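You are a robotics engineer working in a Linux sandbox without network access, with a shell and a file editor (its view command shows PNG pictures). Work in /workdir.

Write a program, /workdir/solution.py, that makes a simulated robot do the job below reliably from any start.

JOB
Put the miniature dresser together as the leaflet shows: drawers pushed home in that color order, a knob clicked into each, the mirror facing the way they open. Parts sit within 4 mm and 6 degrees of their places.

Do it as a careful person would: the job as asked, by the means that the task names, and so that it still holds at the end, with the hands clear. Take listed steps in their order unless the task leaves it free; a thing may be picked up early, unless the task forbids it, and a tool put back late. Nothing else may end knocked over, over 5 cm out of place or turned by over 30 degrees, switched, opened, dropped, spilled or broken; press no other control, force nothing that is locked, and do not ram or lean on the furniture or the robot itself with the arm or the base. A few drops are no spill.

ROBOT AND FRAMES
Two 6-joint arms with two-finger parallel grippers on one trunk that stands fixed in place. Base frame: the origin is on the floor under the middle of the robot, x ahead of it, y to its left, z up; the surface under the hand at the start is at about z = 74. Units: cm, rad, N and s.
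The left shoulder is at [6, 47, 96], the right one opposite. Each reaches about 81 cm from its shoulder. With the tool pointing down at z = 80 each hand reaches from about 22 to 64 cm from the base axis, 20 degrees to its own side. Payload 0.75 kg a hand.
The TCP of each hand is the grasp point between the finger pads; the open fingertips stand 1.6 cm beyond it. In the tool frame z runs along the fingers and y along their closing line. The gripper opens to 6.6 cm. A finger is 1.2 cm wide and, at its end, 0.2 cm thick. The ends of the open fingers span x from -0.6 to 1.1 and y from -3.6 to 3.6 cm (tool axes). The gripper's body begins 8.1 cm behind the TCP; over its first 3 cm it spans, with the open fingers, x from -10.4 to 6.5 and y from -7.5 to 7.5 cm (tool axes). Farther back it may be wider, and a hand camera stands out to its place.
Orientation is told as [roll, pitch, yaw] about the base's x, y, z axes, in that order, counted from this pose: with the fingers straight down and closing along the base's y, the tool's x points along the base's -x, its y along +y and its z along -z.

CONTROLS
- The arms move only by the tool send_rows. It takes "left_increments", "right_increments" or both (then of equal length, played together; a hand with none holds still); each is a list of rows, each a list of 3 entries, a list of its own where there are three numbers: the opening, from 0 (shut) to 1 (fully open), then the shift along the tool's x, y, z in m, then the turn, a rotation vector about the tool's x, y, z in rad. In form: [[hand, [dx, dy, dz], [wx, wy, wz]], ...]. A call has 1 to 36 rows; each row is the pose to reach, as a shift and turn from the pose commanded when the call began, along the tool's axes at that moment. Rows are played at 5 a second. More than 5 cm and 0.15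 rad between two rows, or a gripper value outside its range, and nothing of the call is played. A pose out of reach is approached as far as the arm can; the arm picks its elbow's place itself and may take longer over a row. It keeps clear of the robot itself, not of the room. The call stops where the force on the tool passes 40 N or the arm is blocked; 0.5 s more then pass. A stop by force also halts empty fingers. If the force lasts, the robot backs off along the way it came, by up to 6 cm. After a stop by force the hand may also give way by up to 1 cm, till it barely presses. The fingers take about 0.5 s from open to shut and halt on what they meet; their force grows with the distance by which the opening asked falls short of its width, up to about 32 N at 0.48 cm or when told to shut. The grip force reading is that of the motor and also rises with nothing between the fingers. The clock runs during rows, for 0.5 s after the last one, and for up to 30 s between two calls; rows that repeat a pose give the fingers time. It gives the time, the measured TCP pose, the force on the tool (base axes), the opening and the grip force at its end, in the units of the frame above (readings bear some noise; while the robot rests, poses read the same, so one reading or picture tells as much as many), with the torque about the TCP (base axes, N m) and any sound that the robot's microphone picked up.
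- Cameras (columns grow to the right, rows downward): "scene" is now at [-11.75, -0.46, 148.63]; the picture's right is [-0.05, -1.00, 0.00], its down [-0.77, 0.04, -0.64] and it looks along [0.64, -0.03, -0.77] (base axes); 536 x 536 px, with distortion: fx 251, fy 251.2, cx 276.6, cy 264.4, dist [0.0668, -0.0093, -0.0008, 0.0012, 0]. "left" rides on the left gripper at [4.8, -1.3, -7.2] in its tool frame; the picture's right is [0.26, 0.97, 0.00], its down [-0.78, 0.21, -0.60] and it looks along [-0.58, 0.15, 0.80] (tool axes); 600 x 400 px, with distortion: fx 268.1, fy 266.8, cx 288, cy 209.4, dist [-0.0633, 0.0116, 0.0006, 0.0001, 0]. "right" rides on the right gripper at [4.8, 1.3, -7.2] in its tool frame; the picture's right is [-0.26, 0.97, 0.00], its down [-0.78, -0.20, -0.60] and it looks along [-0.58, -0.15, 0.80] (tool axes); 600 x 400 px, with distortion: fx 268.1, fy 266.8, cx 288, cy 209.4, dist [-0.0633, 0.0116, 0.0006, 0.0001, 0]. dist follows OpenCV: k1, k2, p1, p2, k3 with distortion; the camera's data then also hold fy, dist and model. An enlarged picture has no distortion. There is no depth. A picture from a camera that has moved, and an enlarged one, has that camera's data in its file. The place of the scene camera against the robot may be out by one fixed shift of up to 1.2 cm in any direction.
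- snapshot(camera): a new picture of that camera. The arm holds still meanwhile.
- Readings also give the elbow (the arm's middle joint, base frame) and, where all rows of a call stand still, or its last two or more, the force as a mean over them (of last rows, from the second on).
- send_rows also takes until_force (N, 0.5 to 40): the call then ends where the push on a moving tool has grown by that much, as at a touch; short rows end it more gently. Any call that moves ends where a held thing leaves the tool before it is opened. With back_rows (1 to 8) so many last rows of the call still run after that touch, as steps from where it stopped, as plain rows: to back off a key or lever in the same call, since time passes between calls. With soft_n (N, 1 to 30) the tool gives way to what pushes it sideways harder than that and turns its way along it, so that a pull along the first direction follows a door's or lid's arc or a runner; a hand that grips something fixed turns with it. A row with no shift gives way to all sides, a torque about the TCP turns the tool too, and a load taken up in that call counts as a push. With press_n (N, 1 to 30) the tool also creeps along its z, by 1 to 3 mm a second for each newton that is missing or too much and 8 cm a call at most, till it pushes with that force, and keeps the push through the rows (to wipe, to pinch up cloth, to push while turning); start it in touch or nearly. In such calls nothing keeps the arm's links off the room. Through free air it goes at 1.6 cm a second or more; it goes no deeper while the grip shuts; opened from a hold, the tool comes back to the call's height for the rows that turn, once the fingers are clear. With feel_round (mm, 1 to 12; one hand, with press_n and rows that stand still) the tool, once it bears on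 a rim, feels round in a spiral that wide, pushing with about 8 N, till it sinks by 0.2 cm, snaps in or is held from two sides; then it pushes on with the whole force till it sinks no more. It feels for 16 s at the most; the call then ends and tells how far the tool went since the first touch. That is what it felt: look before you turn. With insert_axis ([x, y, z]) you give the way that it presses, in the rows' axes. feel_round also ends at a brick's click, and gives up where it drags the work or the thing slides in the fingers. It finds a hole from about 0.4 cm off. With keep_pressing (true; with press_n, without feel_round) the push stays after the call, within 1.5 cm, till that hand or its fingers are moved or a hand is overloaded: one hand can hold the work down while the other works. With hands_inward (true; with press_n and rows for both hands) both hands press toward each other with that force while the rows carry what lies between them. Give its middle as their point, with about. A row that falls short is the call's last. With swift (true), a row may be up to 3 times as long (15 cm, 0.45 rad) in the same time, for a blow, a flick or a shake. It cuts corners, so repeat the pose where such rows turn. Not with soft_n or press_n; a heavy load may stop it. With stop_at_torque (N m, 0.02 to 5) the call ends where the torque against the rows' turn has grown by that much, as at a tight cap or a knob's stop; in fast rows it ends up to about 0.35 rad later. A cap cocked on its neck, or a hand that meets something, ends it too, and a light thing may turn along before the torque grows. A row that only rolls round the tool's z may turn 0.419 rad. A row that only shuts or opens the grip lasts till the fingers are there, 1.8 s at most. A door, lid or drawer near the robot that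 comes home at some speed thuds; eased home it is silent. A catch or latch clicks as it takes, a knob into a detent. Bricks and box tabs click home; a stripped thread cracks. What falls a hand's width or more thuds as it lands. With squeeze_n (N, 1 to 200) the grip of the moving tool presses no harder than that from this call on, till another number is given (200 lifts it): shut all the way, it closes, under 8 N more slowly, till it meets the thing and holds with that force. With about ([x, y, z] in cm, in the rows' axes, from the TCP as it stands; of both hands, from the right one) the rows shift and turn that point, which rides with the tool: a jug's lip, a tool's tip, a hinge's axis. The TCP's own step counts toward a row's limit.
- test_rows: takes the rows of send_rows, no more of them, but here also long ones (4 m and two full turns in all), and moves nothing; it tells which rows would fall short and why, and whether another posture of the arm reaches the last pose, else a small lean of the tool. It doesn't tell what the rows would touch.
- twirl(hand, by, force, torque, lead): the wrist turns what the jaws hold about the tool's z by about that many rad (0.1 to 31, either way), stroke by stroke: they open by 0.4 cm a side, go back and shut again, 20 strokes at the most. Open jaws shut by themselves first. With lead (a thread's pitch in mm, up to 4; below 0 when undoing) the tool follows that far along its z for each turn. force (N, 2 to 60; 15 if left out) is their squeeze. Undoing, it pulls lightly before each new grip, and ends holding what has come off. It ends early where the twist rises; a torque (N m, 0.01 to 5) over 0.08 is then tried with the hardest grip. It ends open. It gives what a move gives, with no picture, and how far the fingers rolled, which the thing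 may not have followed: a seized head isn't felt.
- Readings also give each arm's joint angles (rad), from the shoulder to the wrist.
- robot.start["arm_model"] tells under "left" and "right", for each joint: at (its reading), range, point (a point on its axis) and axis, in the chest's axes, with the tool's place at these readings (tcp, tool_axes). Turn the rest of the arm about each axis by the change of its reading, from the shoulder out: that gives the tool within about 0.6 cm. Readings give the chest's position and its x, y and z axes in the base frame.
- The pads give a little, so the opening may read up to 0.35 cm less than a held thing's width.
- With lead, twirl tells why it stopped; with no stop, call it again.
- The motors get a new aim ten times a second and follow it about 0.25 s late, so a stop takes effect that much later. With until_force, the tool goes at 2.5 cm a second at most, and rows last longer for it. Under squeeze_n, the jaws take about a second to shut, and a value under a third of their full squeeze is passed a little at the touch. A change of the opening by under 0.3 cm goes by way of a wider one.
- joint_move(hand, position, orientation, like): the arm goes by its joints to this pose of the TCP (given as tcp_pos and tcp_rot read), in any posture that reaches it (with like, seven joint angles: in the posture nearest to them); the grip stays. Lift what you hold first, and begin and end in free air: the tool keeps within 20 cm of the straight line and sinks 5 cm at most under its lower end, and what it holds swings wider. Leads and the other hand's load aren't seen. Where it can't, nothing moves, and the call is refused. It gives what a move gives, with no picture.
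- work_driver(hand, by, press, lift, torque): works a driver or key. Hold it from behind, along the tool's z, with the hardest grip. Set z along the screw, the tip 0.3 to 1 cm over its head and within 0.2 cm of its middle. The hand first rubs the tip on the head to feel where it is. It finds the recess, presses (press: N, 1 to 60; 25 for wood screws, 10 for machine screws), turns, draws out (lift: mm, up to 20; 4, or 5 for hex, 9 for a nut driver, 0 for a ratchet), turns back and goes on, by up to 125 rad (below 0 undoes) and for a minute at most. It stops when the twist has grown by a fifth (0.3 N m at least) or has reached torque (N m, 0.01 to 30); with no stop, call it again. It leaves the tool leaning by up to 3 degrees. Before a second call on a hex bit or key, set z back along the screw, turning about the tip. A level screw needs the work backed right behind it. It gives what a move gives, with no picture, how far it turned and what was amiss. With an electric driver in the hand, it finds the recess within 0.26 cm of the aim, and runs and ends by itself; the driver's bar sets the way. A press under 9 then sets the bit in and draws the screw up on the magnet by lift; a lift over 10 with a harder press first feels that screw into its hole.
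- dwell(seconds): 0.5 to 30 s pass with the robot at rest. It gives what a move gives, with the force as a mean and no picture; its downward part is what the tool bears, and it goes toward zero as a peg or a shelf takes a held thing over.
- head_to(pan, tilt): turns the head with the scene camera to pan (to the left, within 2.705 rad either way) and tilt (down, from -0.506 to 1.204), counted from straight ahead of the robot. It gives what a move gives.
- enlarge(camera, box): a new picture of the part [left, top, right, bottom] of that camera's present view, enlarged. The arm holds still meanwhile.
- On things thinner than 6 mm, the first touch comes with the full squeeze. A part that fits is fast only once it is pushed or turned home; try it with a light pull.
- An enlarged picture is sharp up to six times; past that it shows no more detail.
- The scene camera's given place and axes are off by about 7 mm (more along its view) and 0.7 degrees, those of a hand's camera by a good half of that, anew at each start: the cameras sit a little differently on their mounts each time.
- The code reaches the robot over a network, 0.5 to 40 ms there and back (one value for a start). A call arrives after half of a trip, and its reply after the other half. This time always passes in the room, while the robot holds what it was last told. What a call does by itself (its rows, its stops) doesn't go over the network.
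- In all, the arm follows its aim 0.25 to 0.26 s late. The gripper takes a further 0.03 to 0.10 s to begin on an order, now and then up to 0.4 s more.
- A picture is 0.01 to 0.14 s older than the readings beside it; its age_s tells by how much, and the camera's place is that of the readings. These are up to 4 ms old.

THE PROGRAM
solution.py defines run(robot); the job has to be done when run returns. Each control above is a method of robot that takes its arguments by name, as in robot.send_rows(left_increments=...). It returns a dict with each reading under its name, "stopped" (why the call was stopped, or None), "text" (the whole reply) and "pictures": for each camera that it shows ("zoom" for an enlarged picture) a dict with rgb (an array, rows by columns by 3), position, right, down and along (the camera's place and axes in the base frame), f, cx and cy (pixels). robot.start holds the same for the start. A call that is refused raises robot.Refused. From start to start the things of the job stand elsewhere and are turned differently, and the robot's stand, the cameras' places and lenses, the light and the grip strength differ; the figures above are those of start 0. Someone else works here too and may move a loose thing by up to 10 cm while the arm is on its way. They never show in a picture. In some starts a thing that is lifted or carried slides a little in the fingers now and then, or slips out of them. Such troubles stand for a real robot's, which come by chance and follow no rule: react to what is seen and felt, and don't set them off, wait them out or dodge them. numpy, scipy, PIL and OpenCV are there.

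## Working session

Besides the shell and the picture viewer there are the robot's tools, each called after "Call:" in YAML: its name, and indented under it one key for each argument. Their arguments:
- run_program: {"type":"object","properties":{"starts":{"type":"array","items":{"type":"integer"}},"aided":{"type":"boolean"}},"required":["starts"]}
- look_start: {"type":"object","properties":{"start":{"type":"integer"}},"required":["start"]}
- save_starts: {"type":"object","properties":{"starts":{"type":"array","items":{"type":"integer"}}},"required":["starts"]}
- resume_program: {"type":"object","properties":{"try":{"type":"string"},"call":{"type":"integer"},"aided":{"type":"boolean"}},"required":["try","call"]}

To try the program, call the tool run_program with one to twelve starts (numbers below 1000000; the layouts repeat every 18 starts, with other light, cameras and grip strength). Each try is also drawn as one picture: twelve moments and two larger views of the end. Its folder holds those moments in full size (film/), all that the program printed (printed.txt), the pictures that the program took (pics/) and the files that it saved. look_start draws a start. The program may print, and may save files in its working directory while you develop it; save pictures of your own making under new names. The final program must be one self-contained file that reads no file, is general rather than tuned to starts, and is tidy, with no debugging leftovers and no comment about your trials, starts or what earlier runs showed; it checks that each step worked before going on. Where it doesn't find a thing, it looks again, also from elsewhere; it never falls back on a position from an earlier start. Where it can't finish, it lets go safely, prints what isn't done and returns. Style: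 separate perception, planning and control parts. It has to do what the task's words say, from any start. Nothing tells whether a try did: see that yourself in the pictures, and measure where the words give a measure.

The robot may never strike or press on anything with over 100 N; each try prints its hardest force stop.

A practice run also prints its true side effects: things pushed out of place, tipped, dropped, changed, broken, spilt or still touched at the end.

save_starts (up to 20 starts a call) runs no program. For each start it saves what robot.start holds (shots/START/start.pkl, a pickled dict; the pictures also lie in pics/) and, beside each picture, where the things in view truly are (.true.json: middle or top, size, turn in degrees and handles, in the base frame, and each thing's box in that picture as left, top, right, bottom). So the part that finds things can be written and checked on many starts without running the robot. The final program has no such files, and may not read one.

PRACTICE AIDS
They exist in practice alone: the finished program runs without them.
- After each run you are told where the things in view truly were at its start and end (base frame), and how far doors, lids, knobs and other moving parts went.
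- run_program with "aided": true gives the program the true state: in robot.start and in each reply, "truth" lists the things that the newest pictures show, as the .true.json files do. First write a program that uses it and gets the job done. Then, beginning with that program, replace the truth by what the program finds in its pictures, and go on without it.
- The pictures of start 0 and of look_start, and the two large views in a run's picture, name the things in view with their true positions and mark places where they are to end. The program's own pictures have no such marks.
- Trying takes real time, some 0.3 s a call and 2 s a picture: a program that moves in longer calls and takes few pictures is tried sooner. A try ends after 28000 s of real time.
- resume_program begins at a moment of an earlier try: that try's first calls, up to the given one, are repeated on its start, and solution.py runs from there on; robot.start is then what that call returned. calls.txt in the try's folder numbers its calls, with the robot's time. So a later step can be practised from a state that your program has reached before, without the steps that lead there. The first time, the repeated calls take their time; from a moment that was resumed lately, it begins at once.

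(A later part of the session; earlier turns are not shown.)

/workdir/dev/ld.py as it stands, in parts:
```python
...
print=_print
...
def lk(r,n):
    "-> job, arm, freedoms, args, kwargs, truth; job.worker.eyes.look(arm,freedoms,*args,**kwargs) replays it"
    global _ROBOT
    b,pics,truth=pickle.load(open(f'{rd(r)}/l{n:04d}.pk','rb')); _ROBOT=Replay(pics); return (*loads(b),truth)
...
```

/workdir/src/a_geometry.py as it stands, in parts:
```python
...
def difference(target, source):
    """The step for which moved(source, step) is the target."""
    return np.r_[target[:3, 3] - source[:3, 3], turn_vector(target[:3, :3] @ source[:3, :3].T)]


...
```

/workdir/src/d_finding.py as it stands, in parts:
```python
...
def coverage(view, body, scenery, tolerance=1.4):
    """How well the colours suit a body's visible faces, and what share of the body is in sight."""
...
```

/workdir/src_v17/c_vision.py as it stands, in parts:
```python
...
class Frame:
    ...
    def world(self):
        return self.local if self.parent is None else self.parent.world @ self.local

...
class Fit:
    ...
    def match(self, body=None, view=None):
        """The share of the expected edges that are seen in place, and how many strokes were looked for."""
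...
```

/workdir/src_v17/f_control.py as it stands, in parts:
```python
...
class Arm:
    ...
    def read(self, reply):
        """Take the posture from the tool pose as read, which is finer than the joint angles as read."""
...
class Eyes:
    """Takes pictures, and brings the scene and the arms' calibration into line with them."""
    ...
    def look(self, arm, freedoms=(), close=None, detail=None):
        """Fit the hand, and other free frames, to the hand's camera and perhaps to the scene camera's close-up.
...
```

View /workdir/v/a.png

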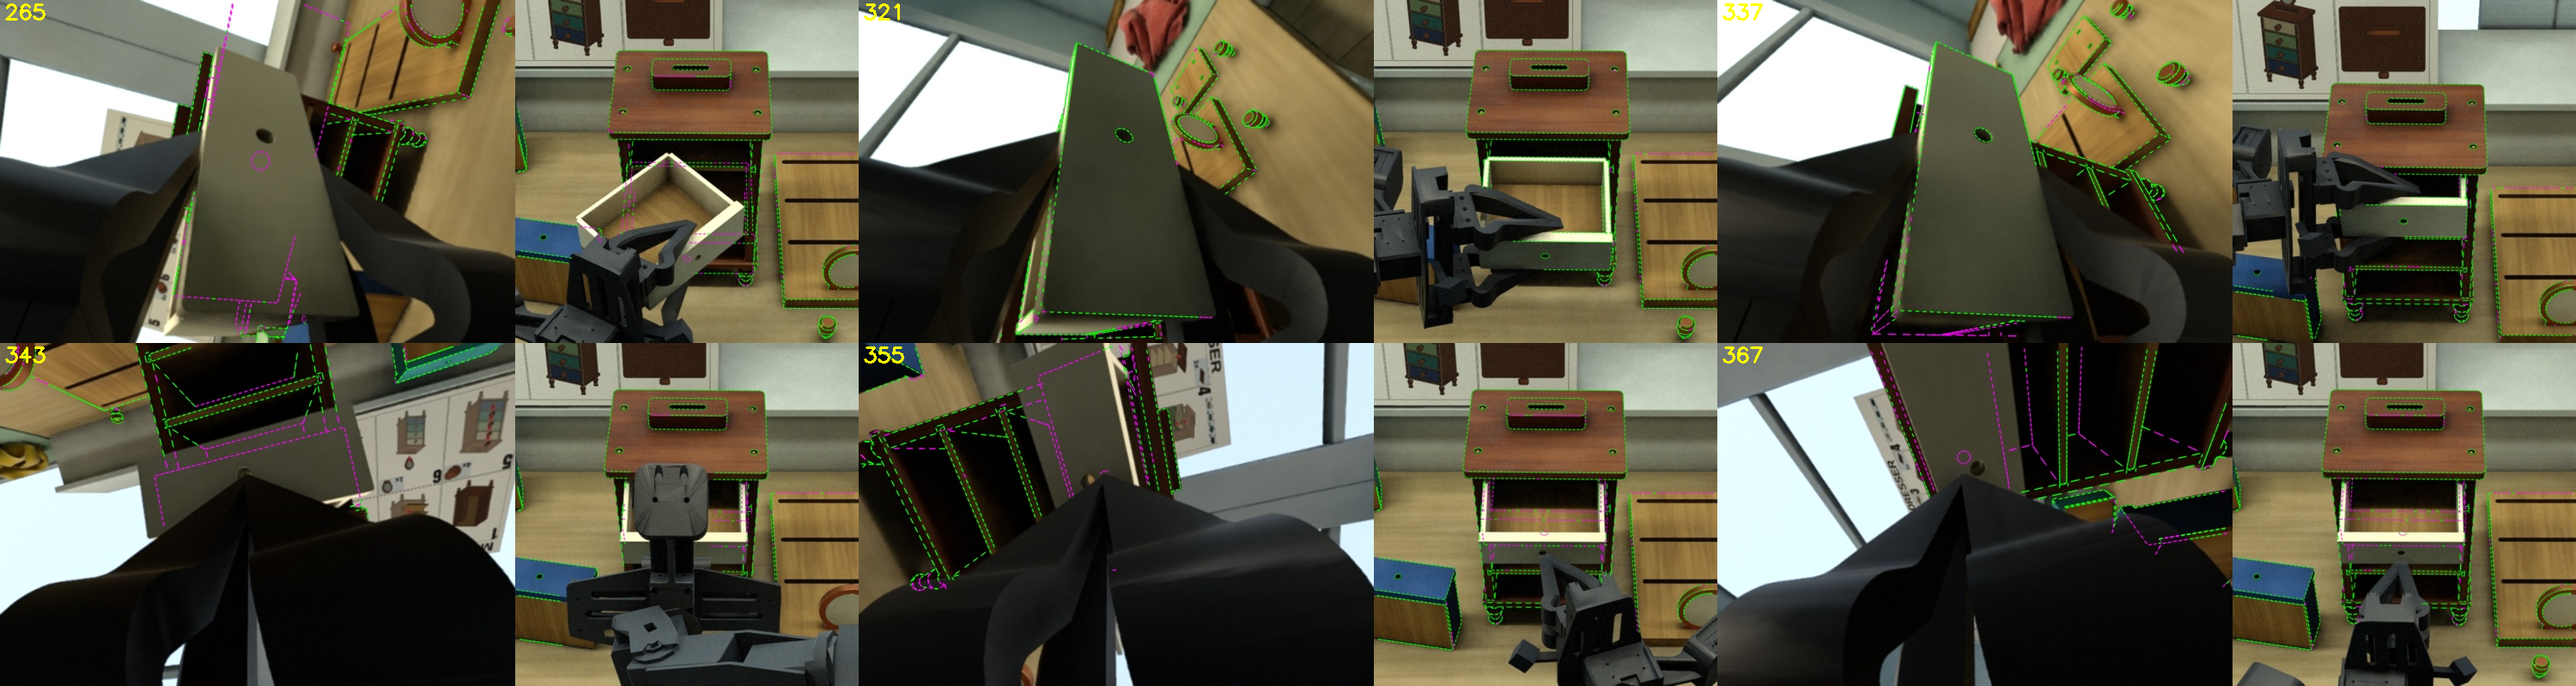

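```bash
cd /workdir && cat src/g_skills.py
```

```text
# ======================================================================================
# Control: taking, carrying and fitting parts
# ======================================================================================

class Worker:
    """The skills that the job is made of. Each one checks its result and raises a Setback if that is wrong."""

    PARK = (26.0, 41.0, 110.0)

    def __init__(self, robot):
        self.scene = Scene()
        self.arms = [Arm(robot, side) for side in ("left", "right")]
        self.eyes = Eyes(robot, self.scene, self.arms)
        self.setbacks = 0

    def other(self, arm):
        return self.arms[arm is self.arms[0]]

    def space(self, arm, width=None, part=None, tool=None, ignore=()):
        """The room for an arm that holds what it holds now, or else this part with the tool at this pose."""
        part = part or arm.held
        carried = self.scene.family(part) if part else []
        load = apply(inverse(arm.tool if tool is None else tool), skin(carried)) if carried else None
        bodies = [body for body in self.scene.solids() if body not in carried and body not in ignore]
        return Space(arm.model, bodies, max(arm.width, arm.opening) if width is None else width, self.other(arm).balls(), load)

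    def travel(self, arm, posture):
        path = self.space(arm).route(arm.q, posture, (2.5, 1.3, 0.7, 0.35, 0.0))
        if path is None:
            raise Setback(f"no free way for the {arm.side} arm")
        arm.refuge = None
        arm.follow(path[1:])

    def go(self, arm, tool):
        posture, reached = arm.model.solve(tool)
        if not reached:
            raise Setback(f"a pose is out of the {arm.side} arm's reach")
        self.travel(arm, posture)

    def park(self, arm):
        posture = arm.motors.solve(pose(TOOL_DOWN, np.multiply(self.PARK, (1, -arm.motors.sign, 1))))[0]
        if np.abs(posture - arm.q).max() > 0.08:
            self.travel(arm, posture)

    def survey(self):
        for arm in self.arms:
            self.park(arm)
        self.eyes.survey()

    def get_ready(self):
        self.eyes.face_bench()
        for arm in self.arms:
            arm.synchronise()
        self.survey()

    def calibrate(self, arm):
        """Look at the things on this arm's side from some postures, each time the least certain one."""
        middles = np.array([body.middle for body in self.scene.anchors() if body.shape.radius > 3])
        target = middles[np.argsort(middles[:, 1] * arm.model.sign)[:5]].mean(0)
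        ready, seen, tried = False, 0, []
        for _ in range(10):
            ready = ready or self.eyes.find_fingers(arm)
            seen += ready and self.eyes.look(arm) is not None
            if seen >= 4:
                return self.park(arm)
            tried.append(arm.q)
            postures = viewpoints(self.space(arm), arm.mount, target, (24, 30))[:120]
            worth = [math.sqrt(np.trace(arm.model.covariance(q)[3:, 3:])) * min(1, np.abs(q - tried).max(1).min())
                     / (4 + norm(q - arm.q)) for q in postures]
            self.travel(arm, postures[np.argmax(worth)])
        raise Setback(f"the {arm.side} hand's camera does not make out the parts")

    def look_around(self, spots, enough, views):
        """Search these spots of the bench with the hands' cameras, the largest patch first, till `enough` holds."""
        for _ in range(views):
            if enough() or len(spots) < 3:
                return
            near = np.linalg.norm(spots[:, None] - spots, axis=2) < 9
            patch = near[near.sum(1).argmax()]
            options = [(arm, posture, spots_shown(self.scene, arm.model.tool(posture) @ arm.mount, spots)) for arm in self.arms if not arm.held
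                       for posture in viewpoints(self.space(arm), arm.mount, spots[patch].mean(0), (22, 30))[:40]]
            if options:
                arm, posture, shown = max(options, key=lambda option: option[2].sum())
                with suppress(Setback):
                    self.park(self.other(arm))
                    self.travel(arm, posture)
                    self.eyes.search_by_hand(arm)
                patch = shown if shown.sum() > 2 else patch
            spots = spots[~patch]

    def look_behind(self, enough):
        """Search where the scene camera cannot see."""
        spots = self.scene.open_spots()
        self.look_around(spots[~self.scene.in_sight(self.eyes.camera.world[:3, 3], spots)], enough, 6)

    def seek(self, parts):
        """Make sure that the place of one of these parts is known, and give those of which it is."""
        def found():
            return [part for part in parts if part in self.scene.known]

        if not found():
            self.survey()
            self.look_behind(found)
            self.look_around(self.scene.open_spots(), found, 8)
        if not found():
            raise Setback(f"the {parts[0].name} is not to be found")
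        return found()

    def recover(self):
        """After a setback: come clear of the work, keep hold of a light part, and look at everything anew."""
        for arm in self.arms:
            with suppress(Setback):
                if arm.held:
                    self.check_hold(arm)
            if arm.held is self.scene.carcass:
                arm.refuge = shift(z=TABLE - apply(arm.held.world, CARCASS.hull)[:, 2].min()) @ arm.tool
                arm.withdraw()
                self.let_go(arm)
            elif arm.grip and not arm.held:
                self.open_up(arm)
            arm.withdraw()
            arm.synchronise()
        self.survey()

    def leave_off(self):
        """Put back what the hands hold, and bring them clear."""
        for arm in self.arms:
            if part := arm.held:
                self.put(self.plan(part, self.stops(part)))
            self.park(arm)

    # ---- taking and setting down

    def stops(self, part, site=None, cramped=False):
        """Where a part can be put down for a while. After setbacks more places are tried."""
        places = free_seats(self.scene, part)
        if part.shape in (SHELF, MIRROR):
            return places
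        return places + free_places(self.scene, part, self.setbacks, site, 250 if cramped or self.setbacks > 1 else 70, cramped)

    def plan(self, part, goals, stops=(), lift=3.0):
        """The best move for which the arm has room on the way."""
        holding = [arm for arm in self.arms if arm.held is part]
        if holding:
            planner = MovePlanner(self.scene, holding, part, [Grip(inverse(part.local), holding[0].width, holding[0].grip.opening, 0)])
            moves = itertools.chain(planner.onward(goals, True), planner.onward(stops, False))
        else:
            moves = MovePlanner(self.scene, self.arms, part).moves(goals, stops, lift, self.setbacks)
        for move in itertools.islice(moves, 40):
            arm, tool = move.arm, move.start @ move.grip.tool
            space = self.space(arm, move.grip.width, part, tool, [self.scene.bench] * (part is self.scene.carcass))
            if part is self.scene.carcass:
                way = swing(space, part.shape.hull, move.grip, move.start, move.end)
            else:
                ends = arm.model.solve(np.array([shift(z=lift) @ tool, move.place.lift @ move.end @ move.grip.tool]))[0]
                way = space.route(*ends)
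            if way is not None:
                return move
        raise NoPlan(f"no way to move the {part.name}")

    def sight(self, arm, part, shifts=0.5, yaw=4, close=None):
        """Measure a resting part's place with the hand's camera. A knob that this does not bear out is sought anew."""
        if self.eyes.look(arm, [sliding(part, shifts, yaw)], close) is None:
            if part.shape is KNOB:
                self.scene.forget(part)
            raise Setback(f"the {part.name} is not where it was thought to be")

    def in_hand(self, arm, scale=1.0):
        """The freedom of a part between the pads, where it may also have slid or swung."""
        down = -arm.tool[2, :3] * (1, 0, 1)
        jumps = [(*slide, 0, 0, 0) for slide in (0.7 * down, 1.4 * down, 0.7 * Z, -0.7 * Z)] + [(0, 0, 0, 0, swing, 0) for swing in (12, -12, 24, -24, 36, -36)]
        return Freedom(arm.held, np.array([0.25, 0.05, 0.25]) * scale, np.array([1.5, 4, 1.5]) * scale, arm.tool, apply(arm.tool, PINCH), jumps=jumps)

    def pinch(self, arm, part, grip, base):
        """Close the fingers on a part, which is or rides on a base that rests on the bench."""
        arm.opening = grip.opening
        self.go(arm, part.world @ grip.tool @ shift(z=-BACK_OFF))
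        self.sight(arm, base)
        if gap(arm.tool, part.world @ grip.tool @ shift(z=-BACK_OFF))[0] > 0.4:
            arm.straight(part.world @ grip.tool @ shift(z=0.7 - BACK_OFF))
            self.sight(arm, base, 0.2, 2)
        arm.refuge, tool = arm.tool, part.world @ grip.tool
        arm.failed_grips.append(tool)
        arm.straight(tool, 1.2)
        if gap(arm.tool, tool)[0] > 1.0:
            raise Setback(f"the hand is held up on its way to the {part.name}")
        arm.set_fingers(0)
        arm.grip, arm.pinched = grip, arm.width
        if not max(grip.width - 0.4, grip.width / 3) < arm.width < 1.1 * grip.width + 0.3:
            raise Setback(f"the fingers missed the {part.name}")
        arm.failed_grips.pop()

    def take(self, part, move):
        arm, grip = move.arm, move.grip
        part.put(move.start)
        self.park(self.other(arm))
        self.pinch(arm, part, grip, part)
        error = difference(inverse(arm.tool) @ part.world @ grip.tool, np.eye(4)) * (1, 0, 1, 0, 1, 0)
        arm.held, arm.refuge = part, shift(z=3) @ arm.tool
        part.parent, part.local = arm.hand, moved(np.eye(4), error) @ inverse(grip.tool)

    def check_hold(self, arm):
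        if arm.width < max(arm.pinched - 1.0, 0.4 * arm.pinched):
            part, arm.held, arm.servos.load = arm.held, None, 0.0
            self.scene.forget(part)
            raise Setback(f"the {part.name} slipped out of the fingers")

    def carry(self, arm, move, lift=3.0):
        """Lift the held part and bring it over its place."""
        arm.straight(shift(z=lift) @ arm.tool, 1.2)
        self.check_hold(arm)
        self.go(arm, move.place.lift @ move.end @ inverse(arm.held.local))
        arm.refuge = arm.tool
        self.check_hold(arm)

    def open_up(self, arm):
        arm.set_fingers(arm.grip.opening)
        arm.grip, arm.refuge = None, arm.tool @ shift(z=-BACK_OFF)
        arm.withdraw(1.5)

    def let_go(self, arm, parent=None):
        part, arm.held, arm.servos.load = arm.held, None, 0.0
        part.attach(parent)
        self.open_up(arm)
        return part

    def lower(self, arm, world, press=0.15):
        """Bring the held part straight to a pose, and the aim a little farther down."""
        arm.straight(shift(z=-press) @ world @ inverse(arm.held.local), 0.8, free=False)

    def room_for_hand(self, arm, poses, bodies):
        """How far the open hand would be from these bodies with the held part at these poses."""
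        postures = arm.model.solve(np.array(poses) @ inverse(arm.held.local))[0]
        rooms = Space(arm.model, [body for body in bodies if not body.under(arm.hand)], arm.grip.opening).clearance(postures)
        return np.where(np.isfinite(strain(arm.model, postures, 0.1)), rooms, -np.inf)

    def check_room(self, arm, poses, bodies, least):
        if self.room_for_hand(arm, poses, bodies).min() < least:
            raise Setback(f"the {arm.held.name} has shifted in the fingers")

    def set_down(self, arm, move):
        self.eyes.look(arm, [self.in_hand(arm)], None if arm.held.shape is KNOB else apply(arm.held.world, arm.held.shape.hull))
        self.check_room(arm, [move.end], self.scene.solids(), -0.35)
        self.lower(arm, move.end)
        part = self.let_go(arm)
        part.put(settled(part.shape, move.end))
        with suppress(Setback):
            self.sight(arm, part)

    def swing_carcass(self, arm, move):
        carcass = arm.held
        arm.servos.load = 0.35 + 0.04 * (len(self.scene.family(carcass)) - 1)
        arm.model.loosen(2)
        space = self.space(arm, ignore=[self.scene.bench])
        poses = swing(space, carcass.shape.hull, move.grip, carcass.world, move.end)
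        if poses is None:
            raise Setback("no room to turn the carcass")
        arm.through(poses @ inverse(carcass.local))
        self.check_hold(arm)
        for scale in (1.5, 0.4):
            self.eyes.look(arm, [self.in_hand(arm, scale)], close=apply(carcass.world, carcass.shape.hull))
            swung = turn_vector(carcass.local @ move.grip.tool)[1]
            if abs(swung) > 0.12:
                self.rock_down(arm, move.end, swung)
                break
            arm.straight(shift(z=1.0) @ move.end @ inverse(carcass.local), 0.8, free=False)
        self.lower(arm, move.end, 0.3)
        self.let_go(arm).put(move.end)
        self.sight(arm, carcass, 0.7, 4, apply(carcass.world, carcass.shape.hull))

    def rock_down(self, arm, end, swung):
        """Set down a part that has swung in the pinch: first its lowest corner, then roll it over that so that it swings back."""
        part = arm.held
        part.local = shift(*PINCH) @ spin(Y, -swung) @ shift(*-PINCH) @ part.local
        tool, corners = end @ inverse(part.local), apply(end, part.shape.hull)
        turns = [turn(tool[:3, 1] * angle) for angle in np.linspace(swung, 0, math.ceil(abs(swung) / 0.04) + 1)]
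        lever = apply(tool, PINCH) - corners[(corners @ turns[0][2]).argmin()]
        tools = [shift(*(rotation @ lever - lever - 0.15 * Z)) @ tool for rotation in turns]
        arm.through(line(arm.tool, shift(z=0.8) @ tools[0], 0.8) + tools, free=False)

    def fetch(self, part, goals, stops=(), lift=3.0):
        """Take the part in a grip that suits one of the goals, after changes of grip at the stops if need be."""
        for _ in range(4):
            self.seek([part])
            move = self.plan(part, goals, stops, lift)
            if move.arm.held is not part:
                self.take(part, move)
            if move.last:
                return move
            self.put(move)
            self.survey()
        raise Setback(f"too many changes of grip on the {part.name}")

    def put(self, move):
        arm, base = move.arm, move.place.base
        if arm.held is self.scene.carcass:
            return self.swing_carcass(arm, move)
        self.carry(arm, move)
        if base is None:
            return self.set_down(arm, move)
        seat = Seat(base, inverse(base.world) @ move.place.world, arm.held.shape, move.twin)
        self.enter(arm, seat)
        self.press_home(arm, seat, press=0.1)
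        self.let_go(arm).put(seat.pose(0))

    # ---- fitting parts together

    def sight_seat(self, arm, seat, scale=1.0):
        """Measure the held part against its seat."""
        part = arm.held
        around = np.vstack([apply(world, part.shape.hull) for world in (part.world, seat.pose(0))])
        wide = np.vstack([around, apply(seat.base.world, seat.base.shape.hull)]) if part.shape.radius < 6 else around
        freedoms = [self.in_hand(arm, scale), sliding(seat.base, 0.3 * scale, 2 * scale, 0.04, 0.6)]
        if seat.frame.parent is not seat.base:
            freedoms.append(Freedom(seat.frame.parent, (0.08, 0.08, 0.04), 0.3, seat.base.world))
        if self.eyes.look(arm, freedoms, wide, around if part.shape is KNOB else None) is None:
            raise Setback(f"the {part.name} and its seat are not where they were thought to be")
        return seat.offset(part)

    def guide(self, arm, seat, way):
        """Lead the held part through poses, or offsets from its seat, in touch with other things."""
        poses = np.array([seat.pose(*step) if isinstance(step, tuple) else step for step in way])
        return arm.through(shift(*seat.allowance - seat.shortfall * seat.out) @ poses @ inverse(arm.held.local), free=False)

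    def align(self, arm, seat, offsets):
        """Bring the held part near to a pose before its seat, and measure it there."""
        part = arm.held
        for k in range(3):
            self.sight_seat(arm, seat, 0.3 if k else 1.0)
            aim = seat.pose(*offsets)
            if gap(aim @ seat.tip, part.world @ seat.tip)[0] < 0.45:
                return
            self.check_room(arm, [aim], self.scene.family(seat.base), -0.6)
            self.guide(arm, seat, line(part.world, aim, 0.5, 0.03))

    def steer(self, arm, seat, offsets):
        """Run the held part up to a pose before its seat. If the readings show a miss, back off and allow for it."""
        part, aim = arm.held, seat.pose(*offsets)
        for k in range(4):
            if k:
                self.guide(arm, seat, [seat.pose(offsets[0] + height, *offsets[1:]) for height in (0.3, 0.7)])
            self.guide(arm, seat, line(part.world, aim, 0.25, 0.02))
            miss = ((part.world - aim) @ seat.tip)[:3, 3]
            if part.shape is SHELF:
                seat.shortfall = np.clip(seat.shortfall + 0.6 * seat.out @ miss, 0, 0.5)
            miss -= seat.out * (seat.out @ miss)
            if norm(miss) < 0.08 or k == 3:
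                return
            seat.allowance -= 0.8 * miss * min(1, 0.25 / norm(miss))

    def advance(self, arm, seat, way, point):
        """Lead the held part along a way, and see whether this point along its width is then inside.

        A knob that is inside hides its peg, so it is judged by how far the hand has got.
        """
        self.guide(arm, seat, way)
        seat.allowance *= 0
        if arm.held.shape is KNOB:
            return seat.offset(arm.held)[2] < seat.inside + 0.05
        with suppress(Setback):
            offset = self.sight_seat(arm, seat, 0.5)
            return offset[2] - point * offset[4] < seat.inside

    def enter(self, arm, seat):
        """Get the held part's tip into the mouth of its seat."""
        part = arm.held
        for attempt in range(len(seat.AIMS)):
            far, near, stages = seat.way_in(attempt)
            self.align(arm, seat, far)
            last, needed = (seat.release + 0.45, 0.1) if seat.release else (0, -0.3)
            self.check_room(arm, [seat.pose(far[0]), seat.pose(last)], self.scene.family(seat.base), needed)
            self.steer(arm, seat, near)
            if all(self.advance(arm, seat, *stage) for stage in stages):
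                return
            self.guide(arm, seat, line(part.world, shift(*(2.0 * seat.out)) @ part.world, 0.5))
        raise Setback(f"the {part.name} does not go in")

    def press_home(self, arm, seat, height=0.0, press=0.5):
        """Slide the held part down to a height over its seat, and put the aim a little lower."""
        now = seat.offset(arm.held)[2]
        self.guide(arm, seat, [(h,) for h in np.r_[np.arange(now - 0.5, height + 0.5, -0.7), np.arange(min(now, height + 0.5), height - press, -0.2), height - press]])
        if press:
            self.guide(arm, seat, [(height - press / 3,)])

    def bring(self, part, base, local, barred_arms=()):
        """Take a part and bring it before its seat on the base."""
        move = self.fetch(part, [Seat(base, local, part.shape).place(barred_arms)], self.stops(part))
        self.carry(move.arm, move)
        return move.arm, Seat(base, local, part.shape, move.twin)

    def put_aside(self, part, site):
        """Bring a drawer or a knob off the site. If few grips can take it, more places have to be tried."""
        if part.parent is None and np.isinf(MovePlanner(self.scene, self.arms, part).effort()):
            raise NoPlan(f"no way to take the {part.name}")
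        try:
            move = self.fetch(part, self.stops(part, site), self.stops(part))
        except NoPlan:
            move = self.fetch(part, self.stops(part, site, True), self.stops(part))
        self.put(move)

    def fit(self, part, base, local):
        """Take a part, put it into its seat on the base and let go."""
        arm, seat = self.bring(part, base, local)
        self.enter(arm, seat)
        self.press_home(arm, seat)
        if self.sight_seat(arm, seat, 0.5)[2] > HOME:
            raise Setback(f"the {part.name} does not go home")
        self.let_go(arm, base).local = local

    def start_drawer(self, drawer):
        """Put a drawer into its bay as far as the fingers allow, and let go."""
        local = self.scene.bays[drawer]
        arm, seat = self.bring(drawer, self.scene.carcass, local)
        self.enter(arm, seat)
        heights = np.arange(seat.release + 0.3, 2.9, -0.1)
        room = self.room_for_hand(arm, [seat.pose(height) for height in heights], self.scene.family(seat.base))
        self.press_home(arm, seat, heights[max(0, np.minimum.accumulate(room > 0.2).sum() - 1)], 0.0)
        height = self.sight_seat(arm, seat, 0.5)[2]
        if height > seat.release + 0.5:
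            raise Setback(f"the {drawer.name} drawer sticks")
        droop = np.interp(height, (3.6, 4.0, 5.6), (0, 0.13, 0.19))
        self.let_go(arm, seat.base).local = local @ shift(z=-2) @ spin(X, droop) @ shift(0, -height, 2)

    def sight_drawer(self, arm, drawer, seat, spread):
        """How far a drawer stands out of its bay."""
        carcass = seat.base
        loose = Freedom(drawer, (0.1, spread, 0.12), (0.3 + 3 * spread, 0.3, 0.5 + spread), carcass.world)
        if self.eyes.look(arm, [loose, sliding(carcass, 0.3, 2)], apply(carcass.world, CARCASS.hull)) is None:
            raise Setback(f"the {drawer.name} drawer is not where it was thought to be")
        return seat.offset(drawer)[2]

    def face_front(self, part):
        """Bring the shut fingers of one hand before a shelf or a drawer that stands out."""
        seat = Seat(self.scene.carcass, self.scene.bays[part], part.shape)
        height = seat.offset(part)[2] + 2.5
        planner = MovePlanner(self.scene, self.arms, part, pokes_of(part.shape))
        planner.others = [body for body in planner.others if body not in self.scene.bays or not body.under(seat.base)]
        pokes = planner.touches(Place(seat.pose(0), height, 0, seat.out))
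        if not pokes:
            raise NoPlan(f"no way to push the {part.name}")
        arm, poke = pokes[self.setbacks % len(pokes)]
        self.park(self.other(arm))
        arm.opening = 0.0
        self.go(arm, seat.pose(height) @ poke.tool)
        arm.refuge = arm.tool
        return arm, poke, seat

    def shove(self, arm, poke, seat, height, wiggle):
        """Push a part in from this height, with a wiggle at the end so that its front does not catch.

        The dresser leans a little under the push. It is let back slowly, so that nothing in it slides out.
        """
        way = [seat.pose(h, 0, -0.12 * max(h - 2.5, 0)) for h in np.arange(height + 1.0, 1.3, -0.5)]
        way += [seat.pose(h, wiggle * (1, 1, -1, -1)[k % 4]) for k, h in enumerate(np.arange(1.3, -0.45, -0.1))]
        way += [seat.pose(h) for h in np.r_[-0.45, np.arange(-0.45, 1.3, 0.1), 1.6, 2.2, 3.0]]
        arm.straight(way[0] @ poke.tool)
        arm.through(np.array(way) @ poke.tool, free=False)

    def push_shelf(self, shelf):
        """Push a shelf back that has slid out. The next survey shows whether that is enough."""
        arm, poke, seat = self.face_front(shelf)
        self.sight(arm, seat.base, 0.3, 2, apply(seat.base.world, CARCASS.hull))
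        self.shove(arm, poke, seat, seat.offset(shelf)[2], 0.0)
        shelf.local = seat.frame.local

    def push_drawer(self, drawer):
        arm, poke, seat = self.face_front(drawer)
        height = self.sight_drawer(arm, drawer, seat, 0.5)
        for wiggle in (0.1, 0.25, 0.35):
            self.shove(arm, poke, seat, height, wiggle)
            drawer.local = seat.frame.local @ shift(y=-0.3)
            height = self.sight_drawer(arm, drawer, seat, 0.4)
            if height < HOME:
                drawer.local = seat.frame.local
                return
        raise Setback(f"the {drawer.name} drawer does not go home")

    def holds(self, arm):
        """The grips by which an arm can hold the dresser's top, best first."""
        top = self.scene.top
        return [grip for _, grip in MovePlanner(self.scene, [arm], top, boss_grips([0, -1.2, 1.2, -2.4, 2.4])).touches(Place(top.world, 0.5))]

    def steady(self, arm):
        """Hold the dresser by its top and press it onto the bench."""
        top, beside = self.scene.top, Space(arm.model, [], 4.2, self.other(arm).balls())
        for room, grip in itertools.product((2.0, 0.3), self.holds(arm)):
            if beside.clearance(arm.model.solve((top.world @ grip.tool)[None])[0])[0] > room:
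                self.pinch(arm, top, grip, self.scene.carcass)
                return arm.straight(shift(z=-0.5) @ arm.tool, 0.3, free=False)
        raise Setback("no room to hold the dresser")

    def click_in(self, knob, drawer):
        """Press a knob into a drawer till it snaps, while the other hand holds the dresser."""
        arm, seat = self.bring(knob, drawer, KNOB_SEAT, [arm for arm in self.arms if not self.holds(self.other(arm))])
        helper, snaps = self.other(arm), arm.snaps
        self.steady(helper)
        self.enter(arm, seat)
        for height in np.arange(-0.3, -2.0, -0.3):
            skids = norm(seat.offset(knob)[:2]) > 0.42
            if arm.snaps > snaps or skids or self.guide(arm, seat, [(height + 0.15,), (height,)]):
                break
        arm.follow([arm.q], free=False)
        if arm.snaps == snaps:
            raise Setback(f"the knob does not click into the {drawer.name} drawer")
        self.let_go(arm, drawer).local = seat.frame.local
        self.open_up(helper)
```

```bash
cd /workdir && cat src/h_job.py; sed -n '/== 10 fit the cream/,/#265/p' runs/034_start101/trace.txt | head -30
```

```text
# ======================================================================================
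# The job
# ======================================================================================

class Job:
    """The steps of the leaflet. The scene tells which of them are done, so each can be begun again after a setback."""

    MOST_SETBACKS, MOST_ROUNDS = 6, 4

    def __init__(self, robot):
        self.robot, self.worker = robot, Worker(robot)
        self.scene, self.site, self.rounds = self.worker.scene, None, []

    def steps(self):
        """For each step: its name, whether it is done, and what does it."""
        scene, carcass = self.scene, self.scene.carcass
        shelved, topped = [shelf.under(carcass) for shelf in scene.shelves], scene.top.under(carcass)
        steps = [("get ready", self.site is not None, self.get_ready),
                 ("lay the carcass down", all(shelved) or self.carcass_at(Site.lying, 2.5), self.lay_down)]
        steps += [(f"fit shelf {k + 1}", done, partial(self.fit_shelf, k)) for k, done in enumerate(shelved)]
        steps.append(("stand the carcass up", topped or self.carcass_at(Site.standing, 3.0), self.stand_up))
        steps += [(f"push shelf {k + 1} home", scene.home(shelf), partial(self.push_shelf, shelf)) for k, shelf in enumerate(scene.shelves)]
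        steps.append(("fit the top", topped, self.fit_top))
        steps += [(f"fit the {drawer.name} drawer", scene.home(drawer), partial(self.fit_drawer, drawer)) for drawer in scene.drawers]
        for k in (3, 2):
            name = f"make sure of shelf {k}"
            steps.append((name, name in self.rounds, partial(self.push_shelf, scene.shelves[k - 1])))
        for drawer in reversed(scene.drawers):
            steps.append((f"fit the {drawer.name} drawer's knob", any(knob.under(drawer) for knob in scene.knobs), partial(self.fit_knob, drawer)))
        return steps + [("fit the mirror", scene.mirror.under(carcass), self.fit_mirror)]

    def carcass_at(self, place, reach):
        if self.site is None or self.scene.carcass not in self.scene.loose():
            return False
        distance, angle = gap(self.scene.carcass.world, place(self.site))
        return distance < reach and angle < 0.3

    def get_ready(self):
        worker = self.worker
        worker.get_ready()
        if self.scene.rack not in self.scene.known:
            raise Setback("the rack of parts is not to be found")
        for arm in worker.arms:
            worker.calibrate(arm)
        worker.look_behind(lambda: not self.scene.missing())
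        worker.seek([self.scene.carcass])
        self.site = Site.choose(self.scene, worker.arms)
        if self.site is None:
            raise Setback("there is no room on the bench")

    def clear_site(self):
        """Move what is in the way and can be moved now."""
        worker, scene, stuck, moves = self.worker, self.scene, [], []
        while True:
            held = [arm.held for arm in worker.arms if arm.held in scene.drawers + scene.knobs]
            blockers = held or [part for part in self.site.blockers(scene, worker.arms) if part not in stuck and moves.count(part) < 2]
            if not blockers:
                return
            try:
                worker.put_aside(blockers[0], self.site)
            except NoPlan:
                if held:
                    raise
                stuck.append(blockers[0])
            else:
                worker.survey()
                stuck, moves = [], moves + blockers[:1]

    def move_carcass(self, goals):
        self.clear_site()
        site = self.site
        poses = [site.standing(site.x + along, yaw) for along in (9, 11.5, 14, 19) for yaw in np.radians(range(-150, 181, 30))]
        edge = self.scene.bench.world[0, 3]
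        stops = [Place(world, 2.0) for world in poses if apply(world, CARCASS.hull)[:, 0].min() > edge + 1.5]
        self.worker.put(self.worker.fetch(self.scene.carcass, goals, stops, 2.0))

    def lay_down(self):
        self.move_carcass([Place(self.site.lying(), 2.0)])

    def stand_up(self):
        site = self.site
        self.move_carcass([Place(site.standing(site.STAND_X + x, yaw), 2.0, abs(x) + 6 * abs(yaw)) for x in (0, -1, 1) for yaw in (0, -0.17, 0.17)])

    def fit_shelf(self, index):
        self.worker.fit(self.scene.shelves[index], self.scene.carcass, SHELF_SEATS[index])

    def push_shelf(self, shelf):
        with suppress(NoPlan):
            self.worker.push_shelf(shelf)

    def fit_top(self):
        self.worker.fit(self.scene.top, self.scene.carcass, TOP_SEAT)

    def fit_drawer(self, drawer):
        if not drawer.under(self.scene.carcass):
            self.worker.start_drawer(drawer)
        self.worker.push_drawer(drawer)

    def fit_knob(self, drawer):
        worker, scene = self.worker, self.scene
        knobs = [arm.held for arm in worker.arms if arm.held] or worker.seek([knob for knob in scene.knobs if not knob.under(scene.carcass)])
        place = Seat(drawer, KNOB_SEAT, KNOB).place()
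        planners = [MovePlanner(scene, worker.arms, knob) for knob in knobs]
        knob = min(planners, key=lambda planner: min(planner.effort(place), planner.effort() + 20)).part
        worker.click_in(knob, drawer)

    def fit_mirror(self):
        self.worker.fit(self.scene.mirror, self.scene.carcass, MIRROR_SEAT)

    def attempt(self, name, step):
        """Do one step, or else count a setback."""
        worker = self.worker
        try:
            if worker.setbacks and self.site is not None:
                worker.recover()
            if self.next_step()[0] == name:
                step()
                self.rounds.append(name)
                worker.survey()
                worker.setbacks = 0
        except (Setback, self.robot.Refused) as setback:
            worker.setbacks += 1
            print(f"{name}: {setback}")

    def next_step(self):
        """The first step that is not done. One that has come undone again and again is passed over."""
        return next(((name, step) for name, done, step in self.steps() if not done and self.rounds.count(name) < self.MOST_ROUNDS), (None, None))

    def run(self):
        for _ in range(90):
            name, step = self.next_step()
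            if name is None or self.worker.setbacks > self.MOST_SETBACKS:
                break
            self.attempt(name, step)
        left = [name for name, done, _ in self.steps() if not done]
        if left:
            with suppress(Setback, self.robot.Refused):
                self.worker.recover()
            with suppress(Setback, self.robot.Refused):
                self.worker.leave_off()
        print("Not done: " + "; ".join(left) if left else "The dresser is together.")


def run(robot):
    Job(robot).run()
== 10 fit the cream drawer  #256 t=411 real=733
   plan cream left last=True from [58. 15. 82.] along [ 0.46 -0.22 -0.86] to [36.  2. 94.] along [ 0.86 -0.51 -0.08] cam [-0.51 -0.86  0.05] 5.3s
   #258 look l 0.82/343 hand 0.11 0.2 | cream q0.88 0.15 0.2  1.7s 
   #261 fingers (0,) -> 3.80
   #265 look l FAIL hand 0.00 0.0 | cream q0.00 0.00 0.0 | carcass q0.00 0.00 0.0  23.2s 
== 10 fit the cream drawer  #265 t=435 real=794 c50
   #274 front []
   #274 survey missing [] moved [] 8.3s
   plan cream left last=True from [ 27.  40. 110.] along [ 0.05  0.02 -1.  ] to [36.  2. 94.] along [ 0.86 -0.51 -0.08] cam [-0.51 -0.86  0.05] 0.4s
   #279 look l FAIL hand 0.00 0.0 | cream q0.00 0.00 0.0 | carcass q0.00 0.00 0.0  28.3s 
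fit the cream drawer: the cream and its seat are not where they were thought to be
== 10 fit the cream drawer  #279 t=475 real=893 c51
   #288 front []
   #288 survey missing [] moved [] 6.1s
   plan cream left last=True from [ 27.  40. 110.] along [ 0.05  0.02 -1.  ] to [36.  2. 94.] along [ 0.86 -0.51 -0.08] cam [-0.51 -0.86  0.05] 0.3s
   #293 look l FAIL hand 0.00 0.0 | cream q0.00 0.00 0.0 | carcass q0.00 0.00 0.0  24.0s 
fit the cream drawer: the cream and its seat are not where they were thought to be
== 10 fit the cream drawer  #293 t=513 real=979 c52
   #302 front []
   #302 survey missing [] moved [] 5.7s
   plan cream left last=True from [ 27.  40. 110.] along [ 0.04  0.02 -1.  ] to [36.  2. 94.] along [ 0.86 -0.51 -0.08] cam [-0.51 -0.86  0.05] 0.4s
   #307 look l 0.72/453 0.85/664 hand 0.11 0.2 | cream q0.52 0.83 43.9 | carcass q0.90 0.04 0.2  22.4s WIDE
        seen [-5.36  0.31 13.98  1.04 43.55  1.91]
fit the cream drawer: the left arm cannot reach a pose
== 10 fit the cream drawer  #308 t=571 real=1085 c53
   #317 front []
   #317 survey missing [] moved [] 8.3s
   plan cream left last=True from [ 27.  40. 110.] along [ 0.05  0.02 -1.  ] to [37.  2. 94.] along [ 0.26 -0.96 -0.12] cam [-0.96 -0.27  0.04] 0.5s
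   #321 look l 0.83/370 0.90/539 hand 0.06 0.2 | cream q0.57 0.18 3.9 | carcass q0.94 0.04 0.3  23.9s WIDE
        seen [-0.09  0.49 11.68  3.44  0.85 -1.05]
```

```bash
cd /workdir && cat > dev/t140.py <<'EOF'
exec(open('/workdir/dev/ld.py').read())
run=sys.argv[1]
_m=Eyes.marks
def marks(s,fit,freedoms):
    m=_m(s,fit,freedoms)
    b=freedoms[0].node
    out=[]
    for v in fit.views:
        e,st=fit.match(b,v); c,sh=coverage(v,b,fit.scenery); c3,_=coverage(v,b,fit.scenery,3.0)
        out.append(f'e{e:.2f}/{st:.0f} c{c:.2f} c3 {c3:.2f} sh{sh:.2f}')
    print('   ',m.round(2),' | '.join(out), np.round(difference(b.world,W0),2))
    return m
Eyes.marks=marks
for n in sys.argv[2:]:
    job,arm,fr,a,k,truth=lk(run,int(n))
    W0=fr[0].node.world.copy()
    print(n)
    fit=job.worker.eyes.look(arm,fr,*a,**k)
    print(' ->',fit is not None, [p.gain.round(2).tolist() for p in arm.palettes[-2:]], job.worker.eyes.palette.gain.round(2))
EOF
OMP_NUM_THREADS=1 python dev/t140.py 034_start101 265 343 355 367 337
```

```text
265
    [ 0.36 -0.96  1.83] e0.43/91 c0.63 c3 0.92 sh0.97 | e0.22/132 c0.47 c3 0.72 sh0.79 [ 0.07  0.07  0.14 -0.03  0.05 -0.02]
    [ 0.23 -0.97  1.83] e0.37/97 c0.62 c3 0.91 sh1.00 | e0.27/155 c0.51 c3 0.77 sh0.78 [ 0.3   0.65  0.14 -0.03  0.05 -0.08]
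    [ 0.38 -0.95  1.81] e0.44/94 c0.62 c3 0.91 sh0.99 | e0.23/164 c0.46 c3 0.72 sh0.78 [ 0.2   0.32  0.1  -0.05  0.07 -0.06]
    [ 0.33 -0.91  1.83] e0.40/97 c0.63 c3 0.93 sh0.99 | e0.27/161 c0.50 c3 0.78 sh0.77 [ 0.12  0.52  0.07 -0.05  0.06 -0.05]
    [ 0.28 -0.89  1.8 ] e0.46/83 c0.63 c3 0.91 sh0.93 | e0.27/161 c0.46 c3 0.72 sh0.80 [ 0.15 -0.33  0.14 -0.03  0.09 -0.06]
    [ 0.62 -0.54  1.66] e0.46/101 c0.62 c3 0.92 sh0.99 | e0.38/142 c0.51 c3 0.77 sh0.74 [-0.6   0.79  0.12 -0.03  0.06 -0.04]
    [ 0.13 -1.02  1.81] e0.40/87 c0.62 c3 0.91 sh0.94 | e0.25/170 c0.43 c3 0.69 sh0.82 [ 0.28  0.31  0.07 -0.05  0.03 -0.23]
    [ 0.85 -0.4   1.79] e0.58/125 c0.62 c3 0.93 sh0.98 | e0.25/118 c0.49 c3 0.75 sh0.77 [-0.23 -0.29  0.18 -0.03  0.01  0.17]
    [ 0.16 -0.84  1.79] e0.49/117 c0.58 c3 0.86 sh0.94 | e0.25/176 c0.38 c3 0.68 sh0.83 [-0.01  0.77  0.07 -0.05  0.02 -0.42]
    [ 0.87 -0.33  1.75] e0.57/134 c0.66 c3 0.94 sh1.00 | e0.28/128 c0.56 c3 0.82 sh0.75 [-0.04 -0.76  0.18 -0.04  0.03  0.42]
    [-0.39 -1.33  1.75] e0.27/120 c0.59 c3 0.84 sh0.99 | e0.22/172 c0.31 c3 0.62 sh0.88 [ 0.84  1.19  0.01 -0.05  0.01 -0.62]
    [ 0.53 -0.12  1.78] e0.46/164 c0.68 c3 0.99 sh1.00 | e0.52/123 c0.70 c3 0.94 sh0.71 [ 0.41 -1.34  0.18 -0.01 -0.01  0.78]
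    [ 0.25 -0.92  1.82] e0.39/98 c0.62 c3 0.92 sh1.00 | e0.27/151 c0.51 c3 0.77 sh0.78 [ 0.29  0.62  0.14 -0.03  0.05 -0.07]
 -> False [[1.5099999904632568, 1.590000033378601, 1.8300000429153442], [1.4900000095367432, 1.559999942779541, 1.7200000286102295]] [1.3  1.28 1.3 ]
343
    [ 0.42 -1.56  0.85] e0.06/49 c0.47 c3 1.00 sh0.60 | e0.53/51 c0.55 c3 0.67 sh0.19 [0.19 0.09 0.08 0.   0.01 0.01]
    [ 0.47 -1.41  0.93] e0.08/47 c0.49 c3 1.00 sh0.54 | e0.61/47 c0.49 c3 0.64 sh0.19 [ 0.37  0.1   0.35 -0.    0.07  0.01]
    [ 0.43 -1.53  0.89] e0.06/47 c0.47 c3 1.00 sh0.58 | e0.57/49 c0.55 c3 0.66 sh0.19 [ 0.47  0.1   0.11 -0.    0.02  0.  ]
 -> False [[1.6299999952316284, 1.690000057220459, 1.7200000286102295], [1.4299999475479126, 1.4900000095367432, 1.5099999904632568]] [1.3  1.28 1.3 ]
355
    [ 0.45 -0.67  0.75] e0.12/53 c0.37 c3 0.96 sh0.62 | e0.58/107 c0.48 c3 0.64 sh0.61 [ 0.42  0.1  -0.09 -0.   -0.05  0.  ]
    [ 0.81 -0.44  0.83] e0.36/49 c0.37 c3 0.94 sh0.64 | e0.58/90 c0.33 c3 0.53 sh0.65 [0.29 0.09 0.53 0.   0.13 0.01]
    [ 0.81 -0.42  0.83] e0.36/49 c0.37 c3 0.95 sh0.64 | e0.58/91 c0.37 c3 0.56 sh0.64 [0.25 0.09 0.52 0.   0.11 0.01]
 -> False [[1.4299999475479126, 1.4900000095367432, 1.5099999904632568], [1.590000033378601, 1.690000057220459, 1.809999942779541]] [1.3  1.28 1.3 ]
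367
    [ 1.23 -0.15  1.  ] e0.47/45 c0.72 c3 1.00 sh0.68 | e0.58/107 c0.48 c3 0.64 sh0.61 [ 0.38  0.1  -0.03 -0.   -0.04  0.01]
    [ 1.26 -0.12  1.02] e0.47/45 c0.72 c3 1.00 sh0.68 | e0.60/108 c0.49 c3 0.64 sh0.61 [ 0.35  0.1  -0.01 -0.   -0.05  0.01]
    [ 1.27 -0.14  1.03] e0.46/46 c0.72 c3 1.00 sh0.64 | e0.59/107 c0.49 c3 0.64 sh0.61 [ 0.35  0.1  -0.01 -0.   -0.05  0.  ]
 -> False [[1.4299999475479126, 1.4900000095367432, 1.5099999904632568], [1.600000023841858, 1.6799999475479126, 1.7799999713897705]] [1.3  1.28 1.3 ]
337
    [1.7  0.16 1.65] e0.75/136 c0.40 c3 0.99 sh0.98 | e0.89/59 c0.58 c3 0.97 sh0.48 [-0.02 -0.    0.    0.   -0.    0.  ]
    [1.7  0.19 1.67] e0.76/136 c0.41 c3 0.99 sh0.98 | e0.89/58 c0.58 c3 0.97 sh0.48 [-0.03 -0.01  0.01  0.    0.    0.  ]
    [1.69 0.17 1.67] e0.75/137 c0.41 c3 0.99 sh0.98 | e0.89/58 c0.57 c3 0.97 sh0.48 [-0.02 -0.01  0.01  0.    0.    0.  ]
    [1.73 0.22 1.68] e0.77/136 c0.41 c3 0.99 sh0.98 | e0.89/58 c0.57 c3 0.97 sh0.48 [-0.03 -0.01  0.01  0.    0.    0.  ]
    [1.07 0.04 1.69] e0.49/153 c0.39 c3 0.98 sh0.98 | e0.68/58 c0.53 c3 0.94 sh0.49 [-0.05 -0.48  0.02  0.    0.01  0.01]
    [1.66 0.15 1.65] e0.74/137 c0.41 c3 0.99 sh0.98 | e0.89/58 c0.58 c3 0.97 sh0.48 [-0.03 -0.01  0.01  0.    0.    0.  ]
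    [1.69 0.16 1.66] e0.75/141 c0.41 c3 0.99 sh0.98 | e0.85/61 c0.58 c3 0.97 sh0.48 [-0.02 -0.    0.01  0.    0.   -0.  ]
    [1.73 0.2  1.65] e0.77/137 c0.40 c3 0.99 sh0.97 | e0.89/58 c0.59 c3 0.97 sh0.49 [-0.03 -0.01  0.02  0.   -0.01  0.  ]
    [ 1.06 -0.38  1.68] e0.47/145 c0.35 c3 0.94 sh0.98 | e0.32/92 c0.50 c3 0.92 sh0.49 [ 0.57  0.34 -0.08 -0.05  0.06 -0.41]
    [ 0.85 -0.95  1.66] e0.31/120 c0.41 c3 0.95 sh0.80 | e0.28/79 c0.51 c3 0.91 sh0.50 [-0.4  -0.89  0.07  0.06 -0.01  0.38]
    [ 1.02 -0.53  1.68] e0.44/147 c0.35 c3 0.94 sh0.98 | e0.26/94 c0.44 c3 0.86 sh0.48 [ 0.96  0.69 -0.14 -0.07  0.06 -0.55]
    [ 0.69 -1.25  1.66] e0.25/108 c0.34 c3 0.83 sh0.76 | e0.24/80 c0.46 c3 0.82 sh0.52 [-0.39 -1.37  0.06  0.09 -0.    0.62]
    [1.69 0.17 1.67] e0.75/137 c0.41 c3 0.99 sh0.98 | e0.89/59 c0.57 c3 0.97 sh0.48 [-0.02 -0.01  0.01  0.    0.    0.  ]
 -> True [[1.2599999904632568, 1.3200000524520874, 1.440000057220459], [1.190000057220459, 1.2400000095367432, 1.3600000143051147]] [1.3  1.28 1.3 ]
```

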